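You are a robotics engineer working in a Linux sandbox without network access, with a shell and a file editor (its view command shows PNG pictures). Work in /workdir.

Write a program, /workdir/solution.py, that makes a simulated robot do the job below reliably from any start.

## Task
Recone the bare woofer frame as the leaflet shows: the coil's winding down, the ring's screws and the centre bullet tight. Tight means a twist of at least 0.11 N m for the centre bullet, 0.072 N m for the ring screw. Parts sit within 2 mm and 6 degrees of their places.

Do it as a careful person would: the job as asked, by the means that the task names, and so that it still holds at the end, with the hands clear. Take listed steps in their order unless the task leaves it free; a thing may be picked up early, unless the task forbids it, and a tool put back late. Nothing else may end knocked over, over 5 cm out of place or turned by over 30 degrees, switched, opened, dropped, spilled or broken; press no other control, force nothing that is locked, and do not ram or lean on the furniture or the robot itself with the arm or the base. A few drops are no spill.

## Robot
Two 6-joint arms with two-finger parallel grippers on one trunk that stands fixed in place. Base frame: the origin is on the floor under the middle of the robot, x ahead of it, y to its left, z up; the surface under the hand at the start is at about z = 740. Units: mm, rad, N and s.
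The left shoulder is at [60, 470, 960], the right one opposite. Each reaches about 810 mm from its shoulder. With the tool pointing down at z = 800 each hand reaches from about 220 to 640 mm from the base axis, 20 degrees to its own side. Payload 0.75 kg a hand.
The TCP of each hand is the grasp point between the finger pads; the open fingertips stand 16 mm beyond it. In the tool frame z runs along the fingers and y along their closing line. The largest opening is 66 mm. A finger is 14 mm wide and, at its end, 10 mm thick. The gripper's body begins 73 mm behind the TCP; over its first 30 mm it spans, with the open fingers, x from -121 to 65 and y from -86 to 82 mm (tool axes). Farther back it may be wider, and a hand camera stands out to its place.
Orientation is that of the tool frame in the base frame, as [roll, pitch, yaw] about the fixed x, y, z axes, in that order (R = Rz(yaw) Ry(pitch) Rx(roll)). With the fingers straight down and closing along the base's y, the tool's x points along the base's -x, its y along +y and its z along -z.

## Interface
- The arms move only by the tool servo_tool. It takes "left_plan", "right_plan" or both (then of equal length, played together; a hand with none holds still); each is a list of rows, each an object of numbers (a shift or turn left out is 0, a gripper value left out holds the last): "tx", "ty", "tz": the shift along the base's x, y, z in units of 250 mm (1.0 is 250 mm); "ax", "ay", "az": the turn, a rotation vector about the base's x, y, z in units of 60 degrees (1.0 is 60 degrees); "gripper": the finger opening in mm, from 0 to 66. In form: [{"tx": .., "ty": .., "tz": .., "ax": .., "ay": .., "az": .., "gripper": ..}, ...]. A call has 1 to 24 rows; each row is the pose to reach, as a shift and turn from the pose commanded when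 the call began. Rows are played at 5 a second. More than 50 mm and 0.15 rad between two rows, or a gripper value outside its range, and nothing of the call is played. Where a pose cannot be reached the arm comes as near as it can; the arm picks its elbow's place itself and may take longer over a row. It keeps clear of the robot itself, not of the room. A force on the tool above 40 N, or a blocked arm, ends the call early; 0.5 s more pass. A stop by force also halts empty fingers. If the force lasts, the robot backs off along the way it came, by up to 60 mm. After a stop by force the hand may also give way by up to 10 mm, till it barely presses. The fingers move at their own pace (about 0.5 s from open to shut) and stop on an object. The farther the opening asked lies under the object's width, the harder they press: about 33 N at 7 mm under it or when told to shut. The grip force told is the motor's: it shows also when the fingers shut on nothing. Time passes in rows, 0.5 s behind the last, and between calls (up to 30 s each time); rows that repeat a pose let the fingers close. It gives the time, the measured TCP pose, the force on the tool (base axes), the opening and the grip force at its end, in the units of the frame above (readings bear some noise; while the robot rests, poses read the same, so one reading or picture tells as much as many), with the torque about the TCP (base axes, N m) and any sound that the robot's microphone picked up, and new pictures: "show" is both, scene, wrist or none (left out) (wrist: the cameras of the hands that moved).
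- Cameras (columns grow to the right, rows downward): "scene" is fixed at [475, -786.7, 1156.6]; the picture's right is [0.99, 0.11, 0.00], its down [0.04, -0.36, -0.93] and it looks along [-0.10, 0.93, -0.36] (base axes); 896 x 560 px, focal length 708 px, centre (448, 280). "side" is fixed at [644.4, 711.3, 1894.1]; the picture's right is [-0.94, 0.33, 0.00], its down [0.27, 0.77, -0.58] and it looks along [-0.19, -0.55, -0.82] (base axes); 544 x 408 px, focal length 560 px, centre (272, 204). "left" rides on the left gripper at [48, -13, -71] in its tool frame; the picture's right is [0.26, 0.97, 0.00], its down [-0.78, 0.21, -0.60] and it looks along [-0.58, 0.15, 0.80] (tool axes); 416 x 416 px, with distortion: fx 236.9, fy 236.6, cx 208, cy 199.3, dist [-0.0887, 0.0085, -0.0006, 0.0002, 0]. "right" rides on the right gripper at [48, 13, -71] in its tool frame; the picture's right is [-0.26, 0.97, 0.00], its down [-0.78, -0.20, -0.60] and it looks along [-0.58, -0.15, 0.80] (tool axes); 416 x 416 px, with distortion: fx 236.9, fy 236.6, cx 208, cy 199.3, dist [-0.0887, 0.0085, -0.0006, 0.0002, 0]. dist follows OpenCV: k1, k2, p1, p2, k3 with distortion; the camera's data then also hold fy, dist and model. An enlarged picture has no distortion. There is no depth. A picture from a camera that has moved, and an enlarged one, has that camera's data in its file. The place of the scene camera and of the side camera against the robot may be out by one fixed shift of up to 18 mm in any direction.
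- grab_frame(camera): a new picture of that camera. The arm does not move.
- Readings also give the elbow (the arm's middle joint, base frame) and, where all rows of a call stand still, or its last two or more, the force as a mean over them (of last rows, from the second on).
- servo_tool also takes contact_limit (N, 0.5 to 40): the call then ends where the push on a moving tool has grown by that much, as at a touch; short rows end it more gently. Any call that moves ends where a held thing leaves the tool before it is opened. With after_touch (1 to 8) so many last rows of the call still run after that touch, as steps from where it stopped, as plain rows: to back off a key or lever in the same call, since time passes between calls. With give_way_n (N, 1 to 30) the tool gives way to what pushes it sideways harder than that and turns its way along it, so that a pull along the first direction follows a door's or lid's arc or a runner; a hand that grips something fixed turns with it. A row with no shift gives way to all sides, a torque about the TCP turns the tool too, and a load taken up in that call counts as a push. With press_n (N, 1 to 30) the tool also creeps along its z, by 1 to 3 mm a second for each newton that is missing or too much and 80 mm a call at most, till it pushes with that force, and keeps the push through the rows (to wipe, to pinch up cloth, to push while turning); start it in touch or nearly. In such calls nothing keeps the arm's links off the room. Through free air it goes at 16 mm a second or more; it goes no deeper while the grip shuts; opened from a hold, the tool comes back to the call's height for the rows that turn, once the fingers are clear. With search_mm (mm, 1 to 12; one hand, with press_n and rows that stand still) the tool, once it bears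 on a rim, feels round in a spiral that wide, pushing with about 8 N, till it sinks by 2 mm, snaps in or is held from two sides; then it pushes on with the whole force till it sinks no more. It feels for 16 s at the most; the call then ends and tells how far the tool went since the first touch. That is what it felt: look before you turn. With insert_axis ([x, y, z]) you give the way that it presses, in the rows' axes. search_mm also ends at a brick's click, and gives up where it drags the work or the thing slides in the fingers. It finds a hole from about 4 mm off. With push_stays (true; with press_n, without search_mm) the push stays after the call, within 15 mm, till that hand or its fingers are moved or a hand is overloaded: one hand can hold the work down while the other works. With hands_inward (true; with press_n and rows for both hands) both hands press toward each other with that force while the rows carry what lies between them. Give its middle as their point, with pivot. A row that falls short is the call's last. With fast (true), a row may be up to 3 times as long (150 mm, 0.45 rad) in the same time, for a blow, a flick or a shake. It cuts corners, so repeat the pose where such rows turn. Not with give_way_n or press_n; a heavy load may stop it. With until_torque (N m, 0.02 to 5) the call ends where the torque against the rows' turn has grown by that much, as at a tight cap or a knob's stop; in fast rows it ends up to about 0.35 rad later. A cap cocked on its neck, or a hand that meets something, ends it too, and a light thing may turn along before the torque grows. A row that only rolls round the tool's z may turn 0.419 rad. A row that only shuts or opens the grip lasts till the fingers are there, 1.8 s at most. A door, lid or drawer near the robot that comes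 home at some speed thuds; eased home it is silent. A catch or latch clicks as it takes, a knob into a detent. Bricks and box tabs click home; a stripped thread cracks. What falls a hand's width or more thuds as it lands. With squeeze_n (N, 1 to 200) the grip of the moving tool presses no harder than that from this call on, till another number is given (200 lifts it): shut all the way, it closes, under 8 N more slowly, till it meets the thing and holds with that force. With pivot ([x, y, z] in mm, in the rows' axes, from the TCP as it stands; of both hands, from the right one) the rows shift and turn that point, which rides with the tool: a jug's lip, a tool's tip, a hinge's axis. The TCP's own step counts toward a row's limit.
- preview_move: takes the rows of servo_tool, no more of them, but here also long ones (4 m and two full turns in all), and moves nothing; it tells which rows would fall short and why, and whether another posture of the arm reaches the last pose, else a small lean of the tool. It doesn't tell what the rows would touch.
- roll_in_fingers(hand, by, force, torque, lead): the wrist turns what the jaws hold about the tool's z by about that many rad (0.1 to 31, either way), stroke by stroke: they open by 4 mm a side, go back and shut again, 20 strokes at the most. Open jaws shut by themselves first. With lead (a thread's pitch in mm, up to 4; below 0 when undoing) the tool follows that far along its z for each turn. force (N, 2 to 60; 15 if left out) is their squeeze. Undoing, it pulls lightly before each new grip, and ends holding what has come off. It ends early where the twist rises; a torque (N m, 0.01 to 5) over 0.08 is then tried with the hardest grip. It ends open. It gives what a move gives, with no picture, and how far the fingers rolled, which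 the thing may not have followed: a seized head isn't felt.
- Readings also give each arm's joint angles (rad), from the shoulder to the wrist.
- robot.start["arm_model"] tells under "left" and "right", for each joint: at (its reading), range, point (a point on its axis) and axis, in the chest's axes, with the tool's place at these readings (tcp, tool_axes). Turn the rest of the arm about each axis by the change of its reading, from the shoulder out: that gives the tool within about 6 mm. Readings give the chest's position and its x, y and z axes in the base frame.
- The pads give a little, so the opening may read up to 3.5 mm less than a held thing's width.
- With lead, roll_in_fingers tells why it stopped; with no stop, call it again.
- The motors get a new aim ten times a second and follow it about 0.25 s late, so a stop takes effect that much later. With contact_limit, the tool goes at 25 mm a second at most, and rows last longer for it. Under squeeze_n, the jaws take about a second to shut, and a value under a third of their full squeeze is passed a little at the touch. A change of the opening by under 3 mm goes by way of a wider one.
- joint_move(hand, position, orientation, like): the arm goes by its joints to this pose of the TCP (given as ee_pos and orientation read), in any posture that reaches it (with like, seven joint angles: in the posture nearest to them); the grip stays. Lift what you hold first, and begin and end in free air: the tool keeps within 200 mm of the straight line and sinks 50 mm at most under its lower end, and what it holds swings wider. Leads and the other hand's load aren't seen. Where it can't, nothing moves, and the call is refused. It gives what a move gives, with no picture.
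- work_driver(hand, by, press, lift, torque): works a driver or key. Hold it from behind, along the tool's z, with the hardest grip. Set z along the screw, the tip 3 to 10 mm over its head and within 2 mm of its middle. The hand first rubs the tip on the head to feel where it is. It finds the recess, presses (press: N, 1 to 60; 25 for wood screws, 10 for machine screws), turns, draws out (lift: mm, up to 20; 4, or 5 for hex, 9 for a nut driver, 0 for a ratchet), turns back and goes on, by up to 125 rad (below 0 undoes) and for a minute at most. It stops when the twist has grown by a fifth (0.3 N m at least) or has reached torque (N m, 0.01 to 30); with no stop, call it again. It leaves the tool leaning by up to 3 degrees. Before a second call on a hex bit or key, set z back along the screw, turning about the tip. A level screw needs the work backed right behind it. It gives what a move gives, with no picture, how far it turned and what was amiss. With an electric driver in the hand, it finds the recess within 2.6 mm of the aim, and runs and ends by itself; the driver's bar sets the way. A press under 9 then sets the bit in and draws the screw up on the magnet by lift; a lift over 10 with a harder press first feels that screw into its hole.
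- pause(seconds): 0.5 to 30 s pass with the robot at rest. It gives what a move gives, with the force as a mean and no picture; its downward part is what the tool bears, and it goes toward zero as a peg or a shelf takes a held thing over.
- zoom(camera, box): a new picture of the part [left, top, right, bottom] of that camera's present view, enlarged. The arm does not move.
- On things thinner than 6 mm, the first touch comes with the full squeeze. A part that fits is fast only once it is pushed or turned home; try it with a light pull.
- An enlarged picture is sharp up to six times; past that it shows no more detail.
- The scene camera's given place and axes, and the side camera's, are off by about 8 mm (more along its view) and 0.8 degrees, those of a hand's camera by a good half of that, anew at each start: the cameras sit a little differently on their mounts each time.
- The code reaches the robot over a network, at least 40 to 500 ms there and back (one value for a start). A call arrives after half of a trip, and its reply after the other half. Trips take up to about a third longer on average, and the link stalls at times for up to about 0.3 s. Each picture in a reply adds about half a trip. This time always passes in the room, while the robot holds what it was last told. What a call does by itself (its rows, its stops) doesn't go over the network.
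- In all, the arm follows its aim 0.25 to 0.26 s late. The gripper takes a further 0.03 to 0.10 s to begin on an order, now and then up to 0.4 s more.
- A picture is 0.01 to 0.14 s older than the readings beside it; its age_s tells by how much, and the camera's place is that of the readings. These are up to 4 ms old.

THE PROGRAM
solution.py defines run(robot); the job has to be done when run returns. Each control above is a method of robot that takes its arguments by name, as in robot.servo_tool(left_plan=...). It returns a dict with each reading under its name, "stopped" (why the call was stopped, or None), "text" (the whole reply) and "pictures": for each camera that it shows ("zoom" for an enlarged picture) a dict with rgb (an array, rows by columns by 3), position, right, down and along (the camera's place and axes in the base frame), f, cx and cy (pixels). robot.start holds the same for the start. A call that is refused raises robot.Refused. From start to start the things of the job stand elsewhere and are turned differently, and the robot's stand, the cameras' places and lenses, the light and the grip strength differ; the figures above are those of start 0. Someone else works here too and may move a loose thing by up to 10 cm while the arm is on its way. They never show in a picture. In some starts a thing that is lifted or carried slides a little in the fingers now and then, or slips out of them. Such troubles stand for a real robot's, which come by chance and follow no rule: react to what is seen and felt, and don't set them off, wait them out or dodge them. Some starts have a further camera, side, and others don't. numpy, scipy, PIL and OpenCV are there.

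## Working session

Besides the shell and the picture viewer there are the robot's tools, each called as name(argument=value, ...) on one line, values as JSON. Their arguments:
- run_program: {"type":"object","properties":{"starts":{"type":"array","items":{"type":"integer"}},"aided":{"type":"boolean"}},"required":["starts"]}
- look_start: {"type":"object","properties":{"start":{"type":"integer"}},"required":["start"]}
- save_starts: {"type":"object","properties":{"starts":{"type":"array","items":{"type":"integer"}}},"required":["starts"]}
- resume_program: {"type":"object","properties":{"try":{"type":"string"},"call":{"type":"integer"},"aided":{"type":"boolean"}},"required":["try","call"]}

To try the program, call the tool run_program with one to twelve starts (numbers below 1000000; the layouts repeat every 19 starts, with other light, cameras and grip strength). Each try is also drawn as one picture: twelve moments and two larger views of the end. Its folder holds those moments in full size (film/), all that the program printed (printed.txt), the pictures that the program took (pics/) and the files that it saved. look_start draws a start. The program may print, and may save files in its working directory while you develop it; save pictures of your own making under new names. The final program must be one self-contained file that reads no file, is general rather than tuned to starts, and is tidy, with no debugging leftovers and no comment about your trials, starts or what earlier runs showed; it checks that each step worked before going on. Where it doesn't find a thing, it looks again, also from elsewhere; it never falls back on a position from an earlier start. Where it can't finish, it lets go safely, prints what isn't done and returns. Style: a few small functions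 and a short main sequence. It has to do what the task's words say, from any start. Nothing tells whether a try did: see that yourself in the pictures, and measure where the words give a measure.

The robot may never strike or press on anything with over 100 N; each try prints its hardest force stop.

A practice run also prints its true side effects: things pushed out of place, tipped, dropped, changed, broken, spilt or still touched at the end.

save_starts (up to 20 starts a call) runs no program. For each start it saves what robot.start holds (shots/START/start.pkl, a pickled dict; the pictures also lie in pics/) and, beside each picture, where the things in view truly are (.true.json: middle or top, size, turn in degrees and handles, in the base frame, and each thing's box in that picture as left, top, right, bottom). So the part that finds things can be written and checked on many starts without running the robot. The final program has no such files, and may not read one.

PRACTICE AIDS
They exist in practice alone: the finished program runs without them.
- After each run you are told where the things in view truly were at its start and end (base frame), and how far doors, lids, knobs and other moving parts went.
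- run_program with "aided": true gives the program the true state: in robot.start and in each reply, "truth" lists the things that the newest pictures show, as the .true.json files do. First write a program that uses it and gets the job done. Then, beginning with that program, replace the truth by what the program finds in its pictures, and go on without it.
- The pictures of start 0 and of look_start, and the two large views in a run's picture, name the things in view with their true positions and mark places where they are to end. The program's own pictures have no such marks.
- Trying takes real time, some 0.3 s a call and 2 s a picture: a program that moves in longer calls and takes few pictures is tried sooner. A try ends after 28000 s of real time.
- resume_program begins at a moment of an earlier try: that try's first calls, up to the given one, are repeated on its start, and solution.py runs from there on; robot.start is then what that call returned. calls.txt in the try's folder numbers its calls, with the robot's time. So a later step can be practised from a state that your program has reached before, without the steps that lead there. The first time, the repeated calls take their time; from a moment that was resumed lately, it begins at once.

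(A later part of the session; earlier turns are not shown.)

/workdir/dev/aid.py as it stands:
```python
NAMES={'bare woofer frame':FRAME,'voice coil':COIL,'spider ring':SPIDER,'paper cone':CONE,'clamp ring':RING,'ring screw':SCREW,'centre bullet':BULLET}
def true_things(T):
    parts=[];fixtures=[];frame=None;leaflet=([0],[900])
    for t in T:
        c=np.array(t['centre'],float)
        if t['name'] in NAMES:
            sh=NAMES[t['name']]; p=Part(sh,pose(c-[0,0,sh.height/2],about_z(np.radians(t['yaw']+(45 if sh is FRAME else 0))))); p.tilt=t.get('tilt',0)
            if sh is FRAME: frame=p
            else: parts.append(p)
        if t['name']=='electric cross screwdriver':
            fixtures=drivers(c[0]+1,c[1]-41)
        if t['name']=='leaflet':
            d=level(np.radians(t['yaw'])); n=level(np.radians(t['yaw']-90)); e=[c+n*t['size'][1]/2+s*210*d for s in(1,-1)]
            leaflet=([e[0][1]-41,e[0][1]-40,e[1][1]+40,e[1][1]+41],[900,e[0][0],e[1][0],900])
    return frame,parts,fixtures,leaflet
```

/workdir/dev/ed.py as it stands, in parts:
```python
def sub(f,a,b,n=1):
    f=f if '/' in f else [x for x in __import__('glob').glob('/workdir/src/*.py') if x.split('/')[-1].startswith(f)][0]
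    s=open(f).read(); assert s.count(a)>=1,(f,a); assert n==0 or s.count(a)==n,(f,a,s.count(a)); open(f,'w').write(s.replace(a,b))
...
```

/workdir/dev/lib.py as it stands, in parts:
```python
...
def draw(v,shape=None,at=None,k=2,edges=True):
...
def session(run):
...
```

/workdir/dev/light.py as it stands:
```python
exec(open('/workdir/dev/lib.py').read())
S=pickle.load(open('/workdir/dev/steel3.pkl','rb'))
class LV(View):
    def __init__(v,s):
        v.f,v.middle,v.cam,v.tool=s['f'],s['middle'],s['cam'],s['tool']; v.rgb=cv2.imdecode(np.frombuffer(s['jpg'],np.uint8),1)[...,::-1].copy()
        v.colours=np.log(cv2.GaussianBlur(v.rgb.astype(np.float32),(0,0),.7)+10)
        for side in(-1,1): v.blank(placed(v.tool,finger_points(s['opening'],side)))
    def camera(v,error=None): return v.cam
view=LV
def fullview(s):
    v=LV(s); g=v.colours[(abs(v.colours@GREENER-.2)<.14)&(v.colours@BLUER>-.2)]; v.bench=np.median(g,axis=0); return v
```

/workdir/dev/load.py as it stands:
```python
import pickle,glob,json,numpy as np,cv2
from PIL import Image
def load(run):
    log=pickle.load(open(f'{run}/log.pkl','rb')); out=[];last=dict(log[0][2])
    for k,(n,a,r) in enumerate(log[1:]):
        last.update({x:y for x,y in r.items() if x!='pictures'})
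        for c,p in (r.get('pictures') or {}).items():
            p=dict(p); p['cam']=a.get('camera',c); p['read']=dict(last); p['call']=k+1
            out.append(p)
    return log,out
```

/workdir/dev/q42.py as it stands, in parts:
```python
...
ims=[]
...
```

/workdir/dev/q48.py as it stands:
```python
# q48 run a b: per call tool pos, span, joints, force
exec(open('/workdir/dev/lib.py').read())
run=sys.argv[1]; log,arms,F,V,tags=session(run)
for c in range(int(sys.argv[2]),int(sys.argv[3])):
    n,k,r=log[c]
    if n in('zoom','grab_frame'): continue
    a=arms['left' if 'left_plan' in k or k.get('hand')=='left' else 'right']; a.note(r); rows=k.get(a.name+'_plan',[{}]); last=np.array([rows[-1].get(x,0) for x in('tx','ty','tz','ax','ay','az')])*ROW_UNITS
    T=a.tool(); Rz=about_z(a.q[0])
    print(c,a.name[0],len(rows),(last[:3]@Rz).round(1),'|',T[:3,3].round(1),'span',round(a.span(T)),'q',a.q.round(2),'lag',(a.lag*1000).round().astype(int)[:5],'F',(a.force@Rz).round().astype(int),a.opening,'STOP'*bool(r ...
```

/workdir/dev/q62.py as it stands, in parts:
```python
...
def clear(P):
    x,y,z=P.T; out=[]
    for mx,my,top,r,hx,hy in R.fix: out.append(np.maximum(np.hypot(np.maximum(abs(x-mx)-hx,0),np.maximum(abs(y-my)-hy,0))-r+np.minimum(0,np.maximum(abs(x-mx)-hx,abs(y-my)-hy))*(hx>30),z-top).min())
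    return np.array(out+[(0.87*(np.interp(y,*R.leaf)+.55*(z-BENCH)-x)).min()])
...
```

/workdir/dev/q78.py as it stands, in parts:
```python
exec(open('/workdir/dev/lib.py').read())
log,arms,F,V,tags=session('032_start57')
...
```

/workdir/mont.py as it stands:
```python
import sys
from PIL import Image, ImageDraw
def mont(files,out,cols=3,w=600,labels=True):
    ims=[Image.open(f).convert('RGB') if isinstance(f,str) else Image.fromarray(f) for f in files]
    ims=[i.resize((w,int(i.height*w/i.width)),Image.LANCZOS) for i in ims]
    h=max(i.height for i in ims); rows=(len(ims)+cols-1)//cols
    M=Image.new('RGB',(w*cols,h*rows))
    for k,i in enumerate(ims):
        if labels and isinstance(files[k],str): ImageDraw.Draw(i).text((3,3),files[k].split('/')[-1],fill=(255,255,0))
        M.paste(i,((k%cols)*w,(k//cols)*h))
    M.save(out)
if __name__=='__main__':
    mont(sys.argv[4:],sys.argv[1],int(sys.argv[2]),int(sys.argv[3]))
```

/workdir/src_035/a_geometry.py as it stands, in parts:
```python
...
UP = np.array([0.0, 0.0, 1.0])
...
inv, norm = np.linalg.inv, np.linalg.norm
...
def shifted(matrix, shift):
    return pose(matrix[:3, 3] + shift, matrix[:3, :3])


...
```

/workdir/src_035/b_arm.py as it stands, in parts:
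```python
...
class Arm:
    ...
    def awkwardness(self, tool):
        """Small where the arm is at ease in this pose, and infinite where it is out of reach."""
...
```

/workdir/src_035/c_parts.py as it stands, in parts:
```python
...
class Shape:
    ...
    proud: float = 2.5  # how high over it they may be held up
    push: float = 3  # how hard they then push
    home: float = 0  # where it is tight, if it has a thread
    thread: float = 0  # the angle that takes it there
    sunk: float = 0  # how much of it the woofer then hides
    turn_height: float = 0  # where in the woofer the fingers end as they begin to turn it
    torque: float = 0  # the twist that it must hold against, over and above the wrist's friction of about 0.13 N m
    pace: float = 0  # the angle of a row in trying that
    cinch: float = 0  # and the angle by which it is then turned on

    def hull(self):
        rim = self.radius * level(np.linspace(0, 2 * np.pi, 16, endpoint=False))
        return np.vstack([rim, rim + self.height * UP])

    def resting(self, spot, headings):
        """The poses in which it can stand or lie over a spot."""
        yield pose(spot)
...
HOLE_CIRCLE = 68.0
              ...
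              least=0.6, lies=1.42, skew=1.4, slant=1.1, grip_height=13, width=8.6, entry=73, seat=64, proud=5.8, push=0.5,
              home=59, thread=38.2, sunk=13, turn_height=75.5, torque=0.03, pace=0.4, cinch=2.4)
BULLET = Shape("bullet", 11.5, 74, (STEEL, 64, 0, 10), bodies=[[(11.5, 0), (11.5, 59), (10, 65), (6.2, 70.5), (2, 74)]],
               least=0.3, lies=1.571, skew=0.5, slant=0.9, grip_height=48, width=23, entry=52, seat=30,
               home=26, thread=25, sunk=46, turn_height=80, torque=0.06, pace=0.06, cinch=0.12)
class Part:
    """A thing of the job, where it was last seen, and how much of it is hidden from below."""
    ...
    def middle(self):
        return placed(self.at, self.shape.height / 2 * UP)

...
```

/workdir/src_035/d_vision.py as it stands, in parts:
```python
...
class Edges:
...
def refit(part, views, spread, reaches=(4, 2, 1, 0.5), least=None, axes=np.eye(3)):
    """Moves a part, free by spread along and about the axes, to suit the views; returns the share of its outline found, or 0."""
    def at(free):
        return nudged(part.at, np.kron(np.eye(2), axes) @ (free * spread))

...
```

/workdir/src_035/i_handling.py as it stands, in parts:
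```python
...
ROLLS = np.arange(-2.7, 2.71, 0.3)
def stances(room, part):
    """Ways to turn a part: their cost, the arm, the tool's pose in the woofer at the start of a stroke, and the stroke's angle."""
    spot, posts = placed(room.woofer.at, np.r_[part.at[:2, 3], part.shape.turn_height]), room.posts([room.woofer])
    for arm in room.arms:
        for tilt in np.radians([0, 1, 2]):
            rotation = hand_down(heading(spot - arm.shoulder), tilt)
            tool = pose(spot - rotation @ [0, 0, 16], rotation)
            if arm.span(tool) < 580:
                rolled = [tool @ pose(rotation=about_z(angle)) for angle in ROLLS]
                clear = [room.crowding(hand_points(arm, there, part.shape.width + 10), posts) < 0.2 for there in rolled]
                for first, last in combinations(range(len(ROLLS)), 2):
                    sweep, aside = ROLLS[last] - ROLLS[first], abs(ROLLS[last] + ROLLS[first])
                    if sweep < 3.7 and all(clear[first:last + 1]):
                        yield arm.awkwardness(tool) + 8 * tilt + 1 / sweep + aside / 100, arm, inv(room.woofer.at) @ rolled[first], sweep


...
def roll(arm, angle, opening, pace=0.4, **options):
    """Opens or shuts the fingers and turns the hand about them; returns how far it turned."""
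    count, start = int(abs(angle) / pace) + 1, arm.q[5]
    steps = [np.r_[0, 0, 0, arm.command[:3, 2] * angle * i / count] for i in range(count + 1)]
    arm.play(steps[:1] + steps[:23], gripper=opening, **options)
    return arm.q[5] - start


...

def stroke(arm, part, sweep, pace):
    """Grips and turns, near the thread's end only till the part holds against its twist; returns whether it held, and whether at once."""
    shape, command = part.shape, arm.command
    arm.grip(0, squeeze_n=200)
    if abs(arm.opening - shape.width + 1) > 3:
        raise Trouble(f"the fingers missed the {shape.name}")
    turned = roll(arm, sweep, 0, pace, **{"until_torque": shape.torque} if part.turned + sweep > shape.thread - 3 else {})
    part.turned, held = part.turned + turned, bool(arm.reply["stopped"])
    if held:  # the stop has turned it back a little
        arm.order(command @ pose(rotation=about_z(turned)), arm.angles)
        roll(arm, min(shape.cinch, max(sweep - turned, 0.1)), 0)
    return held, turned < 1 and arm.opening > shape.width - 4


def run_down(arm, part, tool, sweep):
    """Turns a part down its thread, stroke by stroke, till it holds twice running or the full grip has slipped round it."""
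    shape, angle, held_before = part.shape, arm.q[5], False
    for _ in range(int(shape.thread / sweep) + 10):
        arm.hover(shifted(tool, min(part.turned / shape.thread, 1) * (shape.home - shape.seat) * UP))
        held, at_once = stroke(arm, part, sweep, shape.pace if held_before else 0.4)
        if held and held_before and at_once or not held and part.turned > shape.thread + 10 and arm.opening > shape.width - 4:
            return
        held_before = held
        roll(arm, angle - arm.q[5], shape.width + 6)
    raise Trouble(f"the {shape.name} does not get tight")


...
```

View /workdir/v/a.png

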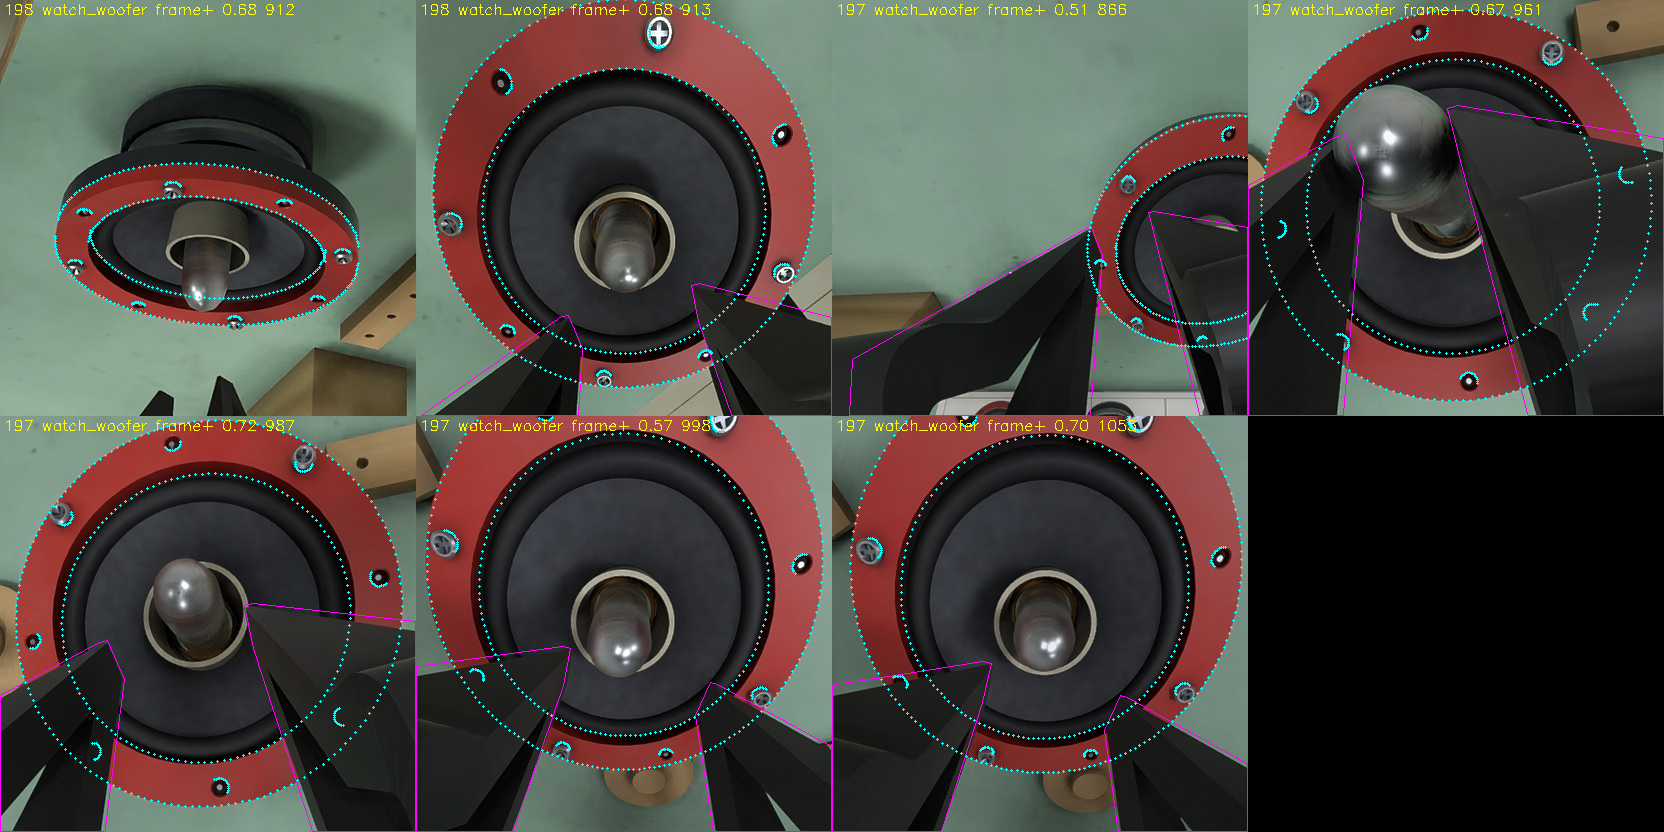

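```bash
cd /workdir && cat > dev/q80.py <<'EOF'
import re,glob,numpy as np
np.set_printoptions(precision=2,suppress=True,linewidth=200)
ret=[];zs=[];zin=[]
for f in sorted(glob.glob('runs/03[35]_start*/out.txt')):
    cur=None; B=[]; S=[]; first=False
    for l in open(f):
        if l.startswith('> tighten'): cur='bullet' if 'bullet' in l else 'screw'; first=True; S.append([])
        if l.startswith('> insert'): cur='ins'
        m=re.match(r'\s+roll (\d+) (\S+) (\S+) (\{.*\}) tw (\S+) (STOP)? ?\[(.*?)\] \[(.*?)\] (\S+)',l)
        if m and cur=='screw' and float(m[2])<0: ret.append((f[5:-8],int(m[1]),float(m[5]),float(m[9]),float(m[7].split()[2])))
        m=re.match(r'\s+ST turned (\S+) held (\w+)',l)
        if m and float(m[1])>(21 if cur=='bullet' else 35): S[-1].append(m[1][:4]+'*'*(m[2]=='True'))
        m=re.match(r'\s+fit sighted bullet \[.*?\] \[(.*?)\]',l)
        if m: (zs if cur=='bullet' else zin).append(float(m[1].split()[2]))
    print(f[5:-8],' | '.join(' '.join(s) for s in S))
print(len(ret),[r for r in ret if r[2]>.12 or r[3]>15.3])
print(np.percentile([r[2] for r in ret],[1,10,50,90,99]),np.percentile([r[4] for r in ret],[1,10,50,90,99]))
print(np.sort(zs),np.sort(zin))
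EOF
python3 dev/q80.py; python3 dev/q48.py 035_start197 842 851; awk '/> tighten.*bullet/{f=1} f' runs/035_start205/out.txt | grep "fit\|TROUBLE\|<" | cut -c1-150
```

```text
033_start76 35.9 39.4 40.7* 41.9* 45.4 49.0 | 35.8 38.1* 39.0* | 35.8 38.5* 38.6* | 35.0* 37.1* 37.3*
033_start77 35.9 39.5 39.9* 40.2* |  | 35.1* 35.2* | 35.8 36.8* 36.9* | 21.5 25.1 25.4* 25.6*
033_start79 35.8 39.4 40.6* 41.0* | 35.8 39.4 41.2* 41.4* | 35.8 39.0* 39.1* | 35.8 39.4* 39.5* | 21.5 24.9* 25.0*
033_start80 35.8 37.0* 37.0* | 35.8 36.8* 37.0* | 35.8 38.3* 39.3* | 35.1* 36.1* 36.2* | 21.5 25.1 25.2* 25.3*
033_start81 35.8* 37.3* 38.8* 42.3* 43.3* 44.4* 45.0* | 35.8 39.4 39.7* 39.9* | 35.8 39.1* 42.3* 42.4* |  | 21.5 25.0 25.4* 25.4*
033_start82 35.9 38.9* 38.9* | 35.8 37.9* 41.2* 41.3* | 35.9 38.5* 38.6* | 36.5* 37.9* 38.0* | 21.5 25.0 25.5* 25.6*
033_start87 35.8 38.4* 38.7* | 35.5* 37.7* 39.2* 39.2* | 35.1* |  | 21.5 24.9* 24.9*
033_start89 35.8 35.9* 36.0* |  | 38.1 40.6* 40.8* | 35.8 35.9* 38.1* 38.3* | 21.5 24.9* 24.9*
033_start90 35.8 39.4 43.0 46.2* 47.5* 51.1 | 35.8 39.4 42.8* 46.4 46.5* 49.9* 53.5 | 35.9 39.4 42.0* 45.5 45.8* 49.4 | 35.6* 39.2 40.1* 40.1* | 21.5 25.1 25.9* 26.0*
033_start93 35.8 38.0* 39.0* | 36.3* 36.9* | 35.8 39.1* 39.3* |  | 21.5 25.0* 25.1*
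033_start95 35.9 39.4 39.5* 43.1 46.7 50.3 | 35.8 37.7* 41.3 42.0* 42.2* | 35.8 38.9* 39.0* | 36.8 37.2* 37.4*
033_start98 35.8 39.1* 39.7* | 37.8* 39.7* 39.8* | 35.8 36.7* 36.7* | 35.0* 35.9* | 21.5 25.1 25.2* 25.3*
035_start190 35.8 38.4* 41.3* 41.7* | 35.8 36.9* 37.4* | 35.8 38.0* 41.6 41.7* 41.9* | 35.1* | 21.5 25.1* 25.1*
035_start192 35.4* 36.3* | 36.9* 37.5* | 35.8 39.0* 39.1* | 35.8 36.8* 37.9* 38.0* | 21.5 25.0 27.7* 27.7*
035_start193 35.8 38.0* 38.1* |  | 35.3* 35.5* | 35.1* 36.0* | 21.5 25.1 25.3* 25.3*
035_start197 35.8 39.4 39.8* 43.4 47.0 50.6 | 35.8 38.6* 41.7* 41.8* |  | 35.9 38.4* 39.4* 39.5* | 21.5 24.9* 24.9*
035_start198 35.8 39.0* 39.2* | 35.8 39.4 39.6* 42.6* 44.4* 44.6* | 35.8 39.2* 40.3* 41.7* 42.5* | 35.8 38.1* 38.3* | 21.5 25.0 27.6* 27.6*
035_start199 35.2* 35.3* | 37.4* 37.5* | 35.8 37.2* 37.3* | 35.8 37.4* 37.4* | 21.5 25.1 25.2* 25.2*
035_start200 35.8 38.3* 38.5* | 35.8* |  | 35.7* 39.0* 39.1* | 21.5 25.1 25.3* 25.3*
035_start202 35.8 39.4 40.0* 43.6 47.2 50.8 | 35.8 39.3* 42.9 46.5 50.1 | 35.8 38.4* 39.8* 39.9* | 36.8 39.1* 40.0* | 21.5 25.0 26.1* 26.1*
035_start204 35.8 37.5* 39.9* 40.0* | 35.1* 36.3* 36.7* | 35.2* 38.6* 38.8* |  | 21.5 25.1 25.2* 25.2*
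035_start205 35.8 39.4 43.0 44.7* 45.5* | 38.1 38.4* 38.5* | 35.9 39.3* 39.4* | 35.8 35.9* 38.0* 39.8* 41.0* 41.9* | 21.5 24.9* 25.0* | 25.0* 25.0*
035_start206 35.8 37.7* 39.2* 39.5* | 35.8 38.5* 38.6* | 35.8 36.8* 37.5* | 35.8 36.9* 37.0* | 21.5 25.0* 25.0*
035_start208 37.5 37.8* 37.9* | 35.8 39.4 43.0 43.1* 43.4* | 35.8 38.4* 39.5* 39.6* | 36.9 37.9* 38.0* | 21.5 25.1 26.1* 26.1*
1120 [('033_start79', 992, 0.04, 15.4, 813.16), ('033_start81', 723, 0.02, 15.4, 813.22), ('033_start90', 1023, 0.01, 15.5, 813.98), ('033_start93', 618, -0.04, 15.4, 817.11), ('033_start95', 530, 0.14, 14.9, 815.32), ('035_start197', 846, 0.26, 16.7, 811.33), ('035_start198', 616, 0.15, 14.8, 812.5), ('035_start199', 807, 0.16, 14.9, 813.35), ('035_start205', 539, 0.14, 15.0, 813.6)]
[-0.07 -0.04  0.02  0.06  0.1 ] [812.25 812.9  814.4  816.53 817.98]
[1.27 1.43 1.51 1.54 1.6  1.64 1.65 1.74 1.74 1.78 1.83 1.95 1.98 1.99 1.99 1.99 2.03 2.06 2.07 2.09 2.15 2.16 2.48] [1.26 1.35 1.38 1.47 1.55 1.56 1.63 1.69 1.79 1.8  1.87 1.87 1.88 1.89 1.9  1.94 2.   2.03 2.06 2.09 2.14 2.46 2.79]
842 r 2 [0. 0. 0.] | [399.5  -5.6 828.6] span 576 q [ 0.95  0.94  0.83  0.01  1.33 -1.88] lag [ 1  6 -1 -2  1] F [-6  0  0] 7.9 
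843 r 11 [0. 0. 0.] | [400.6  -5.7 828.7] span 576 q [0.95 0.94 0.83 0.01 1.32 0.62] lag [ 2 -3 -3 -2 -2] F [-4 -1 -1] 7.9 STOP
844 r 1 [0. 0. 0.] | [400.5  -5.7 828.8] span 576 q [0.95 0.94 0.82 0.01 1.33 0.62] lag [ 1 16 -4  5  6] F [-23  -1   0] 7.9 
845 r 5 [0. 0. 0.] | [400.2  -6.8 828.3] span 576 q [0.95 0.94 0.82 0.01 1.33 1.71] lag [ 1  7 -1  2  3] F [-9  0  0] 7.9 
846 r 11 [0. 0. 0.] | [405.4 -10.7 827.3] span 576 q [ 0.94  0.94  0.83  0.01  1.33 -1.84] lag [ 7  0  5  0 -6] F [13 -2  2] 16.7 
847 r 3 [2.6 0.  4. ] | [401.9  -5.3 830.1] span 576 q [ 0.95  0.94  0.82  0.01  1.33 -1.87] lag [ 3  8 -8 -3  5] F [-25  -1  -2] 13.9 STOP
848 r 3 [-4.  -0.  -9.4] | [400.4  -6.8 828.5] span 577 q [ 0.95  0.95  0.82  0.01  1.34 -1.88] lag [ 1 20 -6 -1  5] F [-30   0   0] 13.5 
849 r 3 [0.4 0.  2.9] | [400.7  -6.5 828.4] span 577 q [ 0.95  0.95  0.81  0.01  1.34 -1.88] lag [-1 15  6 -3 -7] F [5 0 5] 14.0 
850 r 3 [-1.   0.  -1.1] | [400.7  -6.5 828.4] span 577 q [ 0.95  0.95  0.82  0.01  1.34 -1.88] lag [ 0 19  9  0  4] F [4 0 4] 13.9 
  fit watch_woofer/s frame [907] [-0.06 -0.17  0.  ] [0.  0.  0.9] 0.58 at [356.5 135.6 779. ]
  fit watch_woofer frame [907, 908] [0.07 0.31 0.  ] [0. 0. 1.] 0.67 at [356.5 135.3 779. ]
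< take_stance left z 820.0 sweep 3.6 span 454 tilt 0
  fit watch_woofer/s frame [959] [-0.13 -0.26  0.  ] [0.  0.  0.2] 0.58 at [356.6 137.  779. ]
  fit watch_woofer frame [959, 960] [-0.02 -0.71  0.  ] [0.  0.  0.9] 0.66 at [356.5 136.3 779. ]
  fit sighted bullet [961, 962] [ 0.23 -0.3   2.06] [0.1 0.  0. ] 0.79 at [356.8 135.9 805.1]
  fit recognise/s bullet [966, 970, 975] [0. 0. 0.] [0. 0. 0.] 0.0 at [360.9 134.  811.4]
  fit recognise/s bullet [966, 970, 975] [-0.46  0.57  0.2 ] [ 0.6  0.5 -0. ] 0.73 at [357.  136.3 805.2]
  fit recognise/s bullet [966, 970, 975] [0.1  0.11 0.33] [ 0.1 -0.1  0. ] 0.75 at [356.9 136.3 805.3]
  fit recognise/s bullet [966, 970, 975] [0. 0. 0.] [0. 0. 0.] 0.0 at [347.1 166.6 816.6]
< examine bullet [356.9 136.3 805.3] t0
< sighted bullet [356.9 136.3 805.3] t0
< TROUBLE tighten the bullet has not gone all the way down
  fit watch_woofer/s frame [982] [-0.03 -0.18  0.  ] [ 0.  0. -0.] 0.62 at [356.6 136.6 779. ]
  fit watch_woofer frame [982, 983] [0.07 0.52 0.  ] [0. 0. 0.] 0.65 at [356.6 136.8 779. ]
< take_stance left z 820.0 sweep 3.6 span 453 tilt 0
  fit watch_woofer/s frame [1011] [-0.12 -0.34  0.  ] [ 0.   0.  -0.1] 0.58 at [355.8 137.4 779. ]
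  fit watch_woofer frame [1011, 1012] [-0.71  0.25  0.  ] [ 0.   0.  -0.1] 0.68 at [355.9 137.  779. ]
  fit sighted bullet [1013, 1014] [ 0.19 -0.57  1.65] [-0.3  0.2  0. ] 0.8 at [356.2 136.7 804.7]
< sighted bullet [356.2 136.7 804.7] t0
```

```bash
cd /workdir && cat dev/lib.py; cat dev/q76.py | head -30
```

```text
# offline use of the library
import sys,pickle,glob,json; sys.path.insert(0,'/workdir/dev'); sys.path.insert(0,'/workdir')
for f in sorted(glob.glob('/workdir/src/[a-y]_*.py'))+['/workdir/dev/aid.py']: exec(compile(open(f).read(),f,'exec'))
from load import load
from mont import mont
np.set_printoptions(precision=2,suppress=True,linewidth=200)
SH={s.name:s for s in(FRAME,COIL,SPIDER,CONE,RING,SCREW,BULLET,HOLE)}; SH['frame+']=RINGED_FRAME
class Fake:
    def __init__(s,log):
        s.start=dict(log[0][2]); s.start['pictures']={c:dict(p,rgb=np.zeros((416,416,3),np.uint8)) for c,p in s.start['pictures'].items()}
    def zoom(s,**k): return {'pictures':{'zoom':s.next}}
def truth(log,name): return [t for t in log[0][2]['truth'] if name in t['name']]
def draw(v,shape=None,at=None,k=2,edges=True):
    im=cv2.resize(v.rgb,None,fx=k,fy=k,interpolation=cv2.INTER_CUBIC); m=cv2.resize(np.isnan(v.colours[...,0]).astype(np.uint8),None,fx=k,fy=k)
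    cv2.drawContours(im,cv2.findContours(m,0,1)[0],-1,(255,0,255),1)
    if shape is not None:
        P,_,_=shape.outline((inv(at)@v.camera())[:3,3])
        for u in v.pixels(placed(at,P)): cv2.circle(im,tuple(np.round((u+.5)*k-.5).astype(int).tolist()),1,(0,255,255),-1)
        if edges:
            for u in Edges(v,Part(shape,at),at,.5).found: cv2.circle(im,tuple(np.round((u+.5)*k-.5).astype(int).tolist()),1,(255,0,0),-1)
    return im
class Views(dict):
    def __missing__(s,c):
        p=s.P[c]; p['rgb']=cv2.imdecode(np.frombuffer(p['jpg'],np.uint8),1)[...,::-1].copy(); s.R.next=p; a=s.arms[p['cam']]; a.note(p['read']); v=View(a,[0]*4); v.call=c; v.opening=a.opening; v.read=p['read']; s[c]=v; return v
from PIL import Image
def session(run):
    run=run if '/' in run else '/workdir/runs/'+run
    log,P=load(run); R=Fake(log); arms={n:Arm(R,n) for n in('left','right')}; err,F=pickle.load(open(run+'/cal.pkl','rb'))
    arms['left'].error,arms['right'].error=err
    V=Views(); V.R=R; V.arms=arms; V.P={p['call']:p for p in P if p['cam'] in arms and 'dist' not in p}
    try: tags=pickle.load(open(run+'/tags.pkl','rb'))
    except Exception: tags=[]
    return log,arms,F,V,tags
exec(open('/workdir/dev/light.py').read())
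D=pickle.load(open('dev/gauge.pkl','rb'))
tilt=lambda at:np.degrees(np.arccos(min(1,at[2,2])))
def pivoted(held):
    head=placed(held,[0,0,15.5]); tip=held[:3,3]; R=turn(np.cross(head-tip,head*[1,0,1]-tip)/15.5**2)@held[:3,:3]
    return pose(head*[1,0,1]-R@[0,0,15.5],R)
def gauge(held,s,tips,pen):
    tool=s['tool']; before,pinch=tool@held,pose(13*UP)
    poses=[before]+[nudged(before@pinch,np.r_[0,0,0,t*tool[:3,0]])@inv(pinch) for t in tips]
    G=[Part(SCREW,a) for a in poses]; v=view(s)
    sh=np.array([refit(g,[v],np.array([1.5,.6,.5,.02,.06,0]),axes=tool[:3,:3]) for g in G]); i=np.argmax(sh-np.r_[0,[pen]*len(tips)])
    return G[i].at,sh[i]
res={}
for name,prior,tips,pen in (('pivot',pivoted,(),0),('pinch15.5',lambda h:pinched(SCREW,h,np.array([0,0,15.5])),(),0),('pinch13',lambda h:pinched(SCREW,h,np.array([0,0,13.])),(),0),('tips.02',lambda h:pinched(SCREW,h,np.array([0,0,13.])),(-.08,.08),.02),('tips.06',lambda h:pinched(SCREW,h,np.array([0,0,13.])),(-.08,.08),.06)):
    E=[]
    for d in D:
        held=prior(inv(d['grip'])@d['before']); row=[]
        for s in d['views'][:3]:
            at,q=gauge(held,s,tips,pen); held=inv(s['tool'])@at
            row.append((tilt(at),s['truth'].get('tilt',0) if s['truth'] else np.nan,q,np.degrees(np.arcsin(held[1,2]))))
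        E.append(row)
    res[name]=E; e=np.array([r[-1][0]-r[-1][1] for r in E]); print(name,'rms',np.sqrt(np.nanmean(e**2)).round(2),'share',np.mean([r[-1][2] for r in E]).round(2),flush=True)
for i,d in enumerate(D):
    h=inv(d['grip'])@d['before']
    print(d['run'][9:],d['pick'],'y0 %.1f lean %3.0f'%(placed(h,[0,0,15.5])[1],np.degrees(np.arctan2(-h[0,2],-h[2,2]))),'true',res['pivot'][i][-1][1],' | '.join('%.0f (%.0f) %.2f'%(res[k][i][-1][0],res[k][i][-1][3],res[k][i][-1][2]) for k in res))
```

```bash
cd /workdir && export OMP_NUM_THREADS=1 OPENBLAS_NUM_THREADS=1 && cat > dev/q81.py <<'EOF'
# bullet nose shape against the seated bullets
exec(open('/workdir/dev/lib.py').read())
import dataclasses,gc
C={'old':[(11.5,0),(11.5,59),(10,65),(6.2,70.5),(2,74)],
   'up':[(11.5,0),(11.5,60.8),(10,66.8),(6.2,72.3),(2,75.8)],
   'ball':[(11.5,0),(11.5,62.5),(10.6,66.9),(8.1,70.6),(4.4,73.1),(1,74)],
   'mid':[(11.5,0),(11.5,61.5),(10.4,66.5),(7.8,70.8),(4.2,73.6),(1,74.6)],
   'ell':[(11.5,0),(11.5,60),(10.6,65.6),(8.1,70.2),(4.4,73.4),(1,74.5)]}
R={k:[] for k in C}; ims=[]
for run in sorted(glob.glob('/workdir/runs/035_start*')):
    log,arms,F,V,tags=session(run)
    T=[t for t in tags if t[0].startswith('sighted bullet')][-2:]
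    W=[t for t in tags if t[0].startswith('watch_woofer frame')and t[1]<T[0][1]][-1][2]
    for k,b in C.items():
        sh=dataclasses.replace(BULLET,bodies=[b]); p=Part(sh,shifted(W,26*UP),sh.sunk); views=[V[t[1]] for t in T]
        q=refit(p,views,[2,2,3,.04,.04,0],least=.2); R[k].append((p.at[2,3]-766,q,norm(p.middle()[:2]-W[:2,3])))
        if len(ims)<10 and k in('old','ball') and run[-1] in '02': ims+=[draw(v,sh,shifted(p.at,(766-p.at[2,3])*UP),1,False) for v in views]
    del log,V; gc.collect()
for k in C: r=np.array(R[k]); print(k,r.mean(0),r.std(0),r[:,0])
mont(ims[:8],'v/a.png',4,416)
EOF
python3 dev/q81.py
```

```text
old [1.79 0.79 0.5 ] [0.26 0.05 0.2 ] [1.74 1.75 1.49 1.3  2.03 1.98 2.08 1.71 1.54 1.72 1.96 2.22]
up [0.01 0.79 0.53] [0.27 0.05 0.21] [-0.06  0.03 -0.34 -0.47  0.26  0.21  0.35 -0.09 -0.25 -0.12  0.16  0.44]
ball [-0.53  0.78  0.64] [0.17 0.06 0.31] [-0.6  -0.48 -0.45 -0.68 -0.56 -0.37 -0.59 -0.25 -0.46 -0.86 -0.31 -0.7 ]
mid [-0.42  0.85  0.62] [0.35 0.07 0.21] [-0.62 -0.6  -0.53 -1.04 -0.28 -0.33 -0.28 -0.41 -0.57 -0.6  -0.32  0.52]
ell [-0.14  0.84  0.61] [0.42 0.06 0.2 ] [-0.42 -0.31 -0.36 -0.79  0.21 -0.06  0.08 -0.22 -0.31 -0.44 -0.03  0.99]
```

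View /workdir/v/a.png

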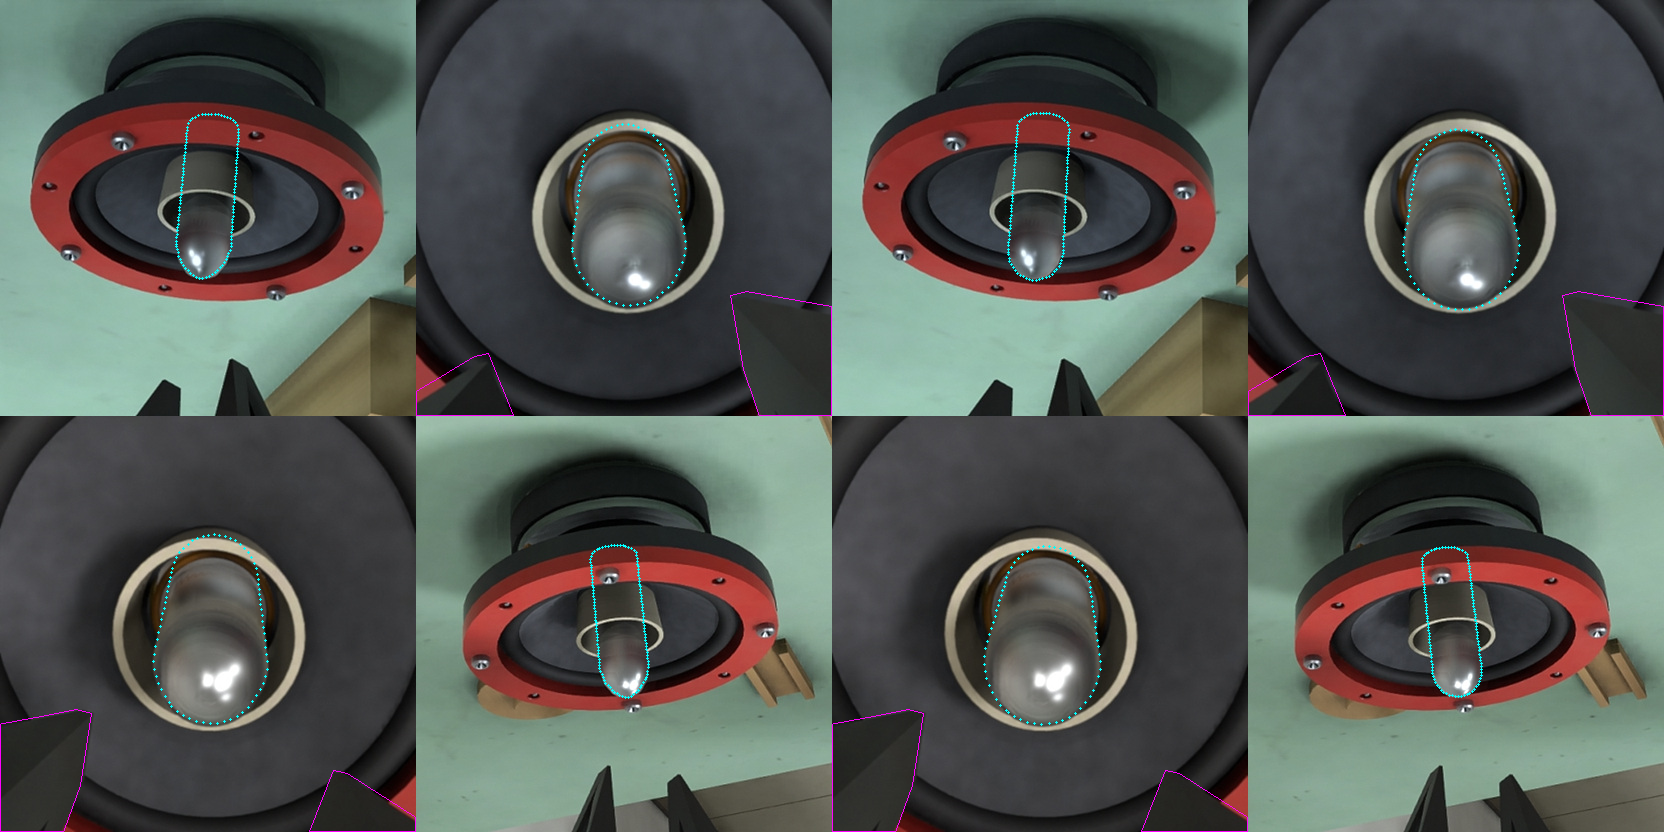

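```bash
cd /workdir && export OMP_NUM_THREADS=1 OPENBLAS_NUM_THREADS=1 && cat > /tmp/e.py <<'EOF'
exec(open('/workdir/dev/ed.py').read())
sub('c','bodies=[[(11.5, 0), (11.5, 59), (10, 65), (6.2, 70.5), (2, 74)]],','bodies=[[(11.5, 0), (11.5, 61), (10.4, 66.1), (7.8, 70.4), (4.2, 73.2), (1, 74.2)]],')
sub('c','cinch=2.4)','cinch=3.6)')
sub('c','# and the angle by which it is then turned on','# and the angle by which it is then turned on, up to the end of the stroke')
sub('i','''    """Ways to turn a part: their cost, the arm, the tool's pose in the woofer at the start of a stroke, and the stroke's angle."""
''','''    """Ways to turn a part: their cost, the arm, the tool's pose in the woofer at the start of a stroke, and the stroke's angle.

    A stroke should not begin or end with the fingers straight across the ring, where they could slip down astride it.
    """
''')
sub('i','''                for first, last in combinations(range(len(ROLLS)), 2):
                    sweep, aside = ROLLS[last] - ROLLS[first], abs(ROLLS[last] + ROLLS[first])
                    if sweep < 3.7 and all(clear[first:last + 1]):
                        yield arm.awkwardness(tool) + 8 * tilt + 1 / sweep + aside / 100, arm, inv(room.woofer.at) @ rolled[first], sweep
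''','''                across = [abs((spot - room.woofer.middle())[:2] @ there[:2, 1]) > 0.96 * HOLE_CIRCLE for there in rolled]
                for first, last in combinations(range(len(ROLLS)), 2):
                    sweep, aside = ROLLS[last] - ROLLS[first], abs(ROLLS[last] + ROLLS[first])
                    if sweep < 3.7 and all(clear[first:last + 1]):
                        cost = arm.awkwardness(tool) + 8 * tilt + 1 / sweep + aside / 100 + 0.1 * (across[first] or across[last])
                        yield cost, arm, inv(room.woofer.at) @ rolled[first], sweep
''')
sub('i','def stroke(arm, part, sweep, pace):','def stroke(arm, part, sweep):')
sub('i','''    turned = roll(arm, sweep, 0, pace, **{"until_torque": shape.torque} if part.turned + sweep > shape.thread - 3 else {})
''','''    gently = {"pace": shape.pace, "until_torque": shape.torque} if part.turned + sweep > shape.thread - 2.5 else {}
    turned = roll(arm, sweep, 0, **gently)
''')
sub('i','stroke(arm, part, sweep, shape.pace if held_before else 0.4)','stroke(arm, part, sweep)')
sub('i','int(shape.thread / sweep) + 10','int(shape.thread / sweep) + 12')
EOF
python3 /tmp/e.py; sed -n '/^def stroke/,/^def tighten/p' src/i_handling.py; grep -h "ST turned" runs/03[35]_start*/out.txt | grep True | awk '{print $3}' | sort -n | awk '$1>26.5 && $1<35.8' | tr '\n' ' '
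```

```text
def stroke(arm, part, sweep):
    """Grips and turns, near the thread's end only till the part holds against its twist; returns whether it held, and whether at once."""
    shape, command = part.shape, arm.command
    arm.grip(0, squeeze_n=200)
    if abs(arm.opening - shape.width + 1) > 3:
        raise Trouble(f"the fingers missed the {shape.name}")
    gently = {"pace": shape.pace, "until_torque": shape.torque} if part.turned + sweep > shape.thread - 2.5 else {}
    turned = roll(arm, sweep, 0, **gently)
    part.turned, held = part.turned + turned, bool(arm.reply["stopped"])
    if held:  # the stop has turned it back a little
        arm.order(command @ pose(rotation=about_z(turned)), arm.angles)
        roll(arm, min(shape.cinch, max(sweep - turned, 0.1)), 0)
    return held, turned < 1 and arm.opening > shape.width - 4


def run_down(arm, part, tool, sweep):
    """Turns a part down its thread, stroke by stroke, till it holds twice running or the full grip has slipped round it."""
    shape, angle, held_before = part.shape, arm.q[5], False
    for _ in range(int(shape.thread / sweep) + 12):
        arm.hover(shifted(tool, min(part.turned / shape.thread, 1) * (shape.home - shape.seat) * UP))
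        held, at_once = stroke(arm, part, sweep)
        if held and held_before and at_once or not held and part.turned > shape.thread + 10 and arm.opening > shape.width - 4:
            return
        held_before = held
        roll(arm, angle - arm.q[5], shape.width + 6)
    raise Trouble(f"the {shape.name} does not get tight")


def tighten(room, part):
27.62 27.64 27.70 27.74 32.30 32.35 32.38 32.69 33.22 33.24 33.30 33.33 33.34 33.36 33.36 33.42 33.44 33.53 33.57 33.59 33.76 33.83 33.90 34.00 34.06 34.11 34.14 34.14 34.16 34.34 34.41 34.52 34.53 34.54 34.56 34.57 34.62 34.66 34.68 34.80 34.81 34.85 34.88 34.90 34.92 34.96 34.97 35.00 35.00 35.01 35.02 35.10 35.13 35.16 35.17 35.19 35.19 35.25 35.26 35.29 35.33 35.39 35.40 35.51 35.56 35.66 35.75 
```

```bash
cd /workdir && sed -i 's/shape.thread - 2.5 else/shape.thread - 3 else/' src/i_handling.py && cat > dev/q82.py <<'EOF'
import re,glob,numpy as np
for f in sorted(glob.glob('runs/033_start*/out.txt')):
    cur=None; S=[]
    for l in open(f):
        if l.startswith('> tighten'): cur='bullet' if 'bullet' in l else 'screw'; S.append([])
        m=re.match(r'\s+ST turned (\S+) held (\w+) \[(.*)\] \[(.*)\]',l)
        if m and cur=='screw' and float(m[1])>28:
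            y=re.findall(r'[-\d.]+',m[4].replace('float64','')); S[-1].append(m[1][:4]+'*'*(m[2]=='True')+':'+(y[0].split('.')[0] if y else '?'))
    for s in S:
        if s: print(f[14:-8],' '.join(s))
EOF
python3 dev/q82.py
```

```text
76 28.7:127 32.3:280 35.9:74 39.4:255 40.7*:253 41.9*:247 45.4:230 49.0:219
76 28.7:238 32.2:33 35.8:187 38.1*:54 39.0*:51
76 28.7:285 32.3:79 35.8:235 38.5*:112 38.6*:112
76 28.6:187 32.2:342 35.0*:137 37.1*:7 37.3*:1
77 28.7:128 32.3:282 35.9:77 39.5:243 39.9*:230 40.2*:229
77 28.6:285 32.2:80 34.0*:233 34.9*:98
77 28.6:92 32.2:248 34.1*:42 35.1*:274 35.2*:270
77 28.7:223 32.3:19 35.8:174 36.8*:35 36.9*:38
79 28.6:209 32.2:5 35.8:158 39.4:39 40.6*:31 41.0*:31
79 28.6:321 32.2:117 35.8:270 39.4:64 41.2*:295 41.4*:293
79 28.6:347 32.2:141 35.8:296 39.0*:173 39.1*:172
79 28.7:36 32.3:189 35.8:344 39.4*:207 39.5*:206
80 28.7:264 32.3:60 35.8:216 37.0*:13 37.0*:233
80 28.7:252 32.3:48 35.8:203 36.8*:15 37.0*:14
80 28.7:38 32.3:193 35.8:348 38.3*:139 39.3*:6
80 28.7:13 32.2:169 33.3*:333 35.1*:131 36.1*:348 36.2*:346
81 28.6:328 32.2:122 35.8*:276 37.3*:95 38.8*:89 42.3*:83 43.3*:82 44.4*:79 45.0*:78
81 28.6:251 32.2:47 35.8:203 39.4:36 39.7*:18 39.9*:8
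81 28.6:256 32.2:50 35.8:206 39.1*:28 42.3*:25 42.4*:10
81 28.6:53 32.2:209 32.3*:80 32.3*:299
82 28.7:345 32.3:139 35.9:293 38.9*:152 38.9*:121
82 28.6:166 32.2:319 35.8:113 37.9*:271 41.2*:91 41.3*:75
82 28.7:261 32.3:55 35.9:209 38.5*:70 38.6*:56
82 28.6:306 32.2:100 34.1*:257 36.5*:53 37.9*:340 38.0*:325
87 28.6:18 32.2:173 35.8:331 38.4*:179 38.7*:153
87 28.7:326 32.3:122 33.5*:281 35.5*:76 37.7*:267 39.2*:255 39.2*:240
87 28.6:330 32.2:125 33.9*:277 34.9*:95 35.1*:93
87 28.7:237 32.2:35 32.3*:253 34.5*:65 34.6*:51
89 28.7:325 32.3:119 35.8:273 35.9*:134 36.0*:121
89 28.6:218 32.2:12 33.5*:167 34.5*:22 35.0*:14
89 28.7:55 32.2:209 34.5*:3 38.1:157 40.6*:36 40.8*:34
89 28.7:280 32.2:73 35.8:229 35.9*:88 38.1*:261 38.3*:252
90 28.7:203 32.2:357 35.8:152 39.4:306 43.0:164 46.2*:168 47.5*:162 51.1:161
90 28.6:354 32.2:152 35.8:308 39.4:123 42.8*:117 46.4:112 46.5*:107 49.9*:105 53.5:99
90 28.7:7 32.3:161 35.9:316 39.4:109 42.0*:346 45.5:344 45.8*:343 49.4:342
90 28.6:343 32.2:139 35.6*:289 39.2:83 40.1*:321 40.1*:318
93 28.6:180 32.2:334 35.8:131 38.0*:326 39.0*:324
93 28.6:116 32.2:272 33.4*:70 36.3*:269 36.9*:269
93 28.7:50 32.3:201 35.8:356 39.1*:180 39.3*:175
93 28.7:252 32.2:46 33.2*:215 34.8*:74 34.9*:70
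95 28.7:133 32.3:286 35.9:80 39.4:312 39.5*:311 43.1:309 46.7:308 50.3:307
95 28.7:225 32.2:19 35.8:173 37.7*:50 41.3:49 42.0*:48 42.2*:48
95 28.6:255 32.2:50 35.8:204 38.9*:77 39.0*:74
95 28.7:134 32.2:289 33.3*:100 36.8:269 37.2*:250 37.4*:246
98 28.6:222 32.2:16 35.8:171 39.1*:340 39.7*:338
98 28.7:297 32.3:90 34.3*:244 37.8*:34 39.7*:275 39.8*:275
98 28.6:78 32.2:232 35.8:27 36.7*:264 36.7*:260
98 28.6:66 32.2:220 35.0*:13 35.9*:247
```

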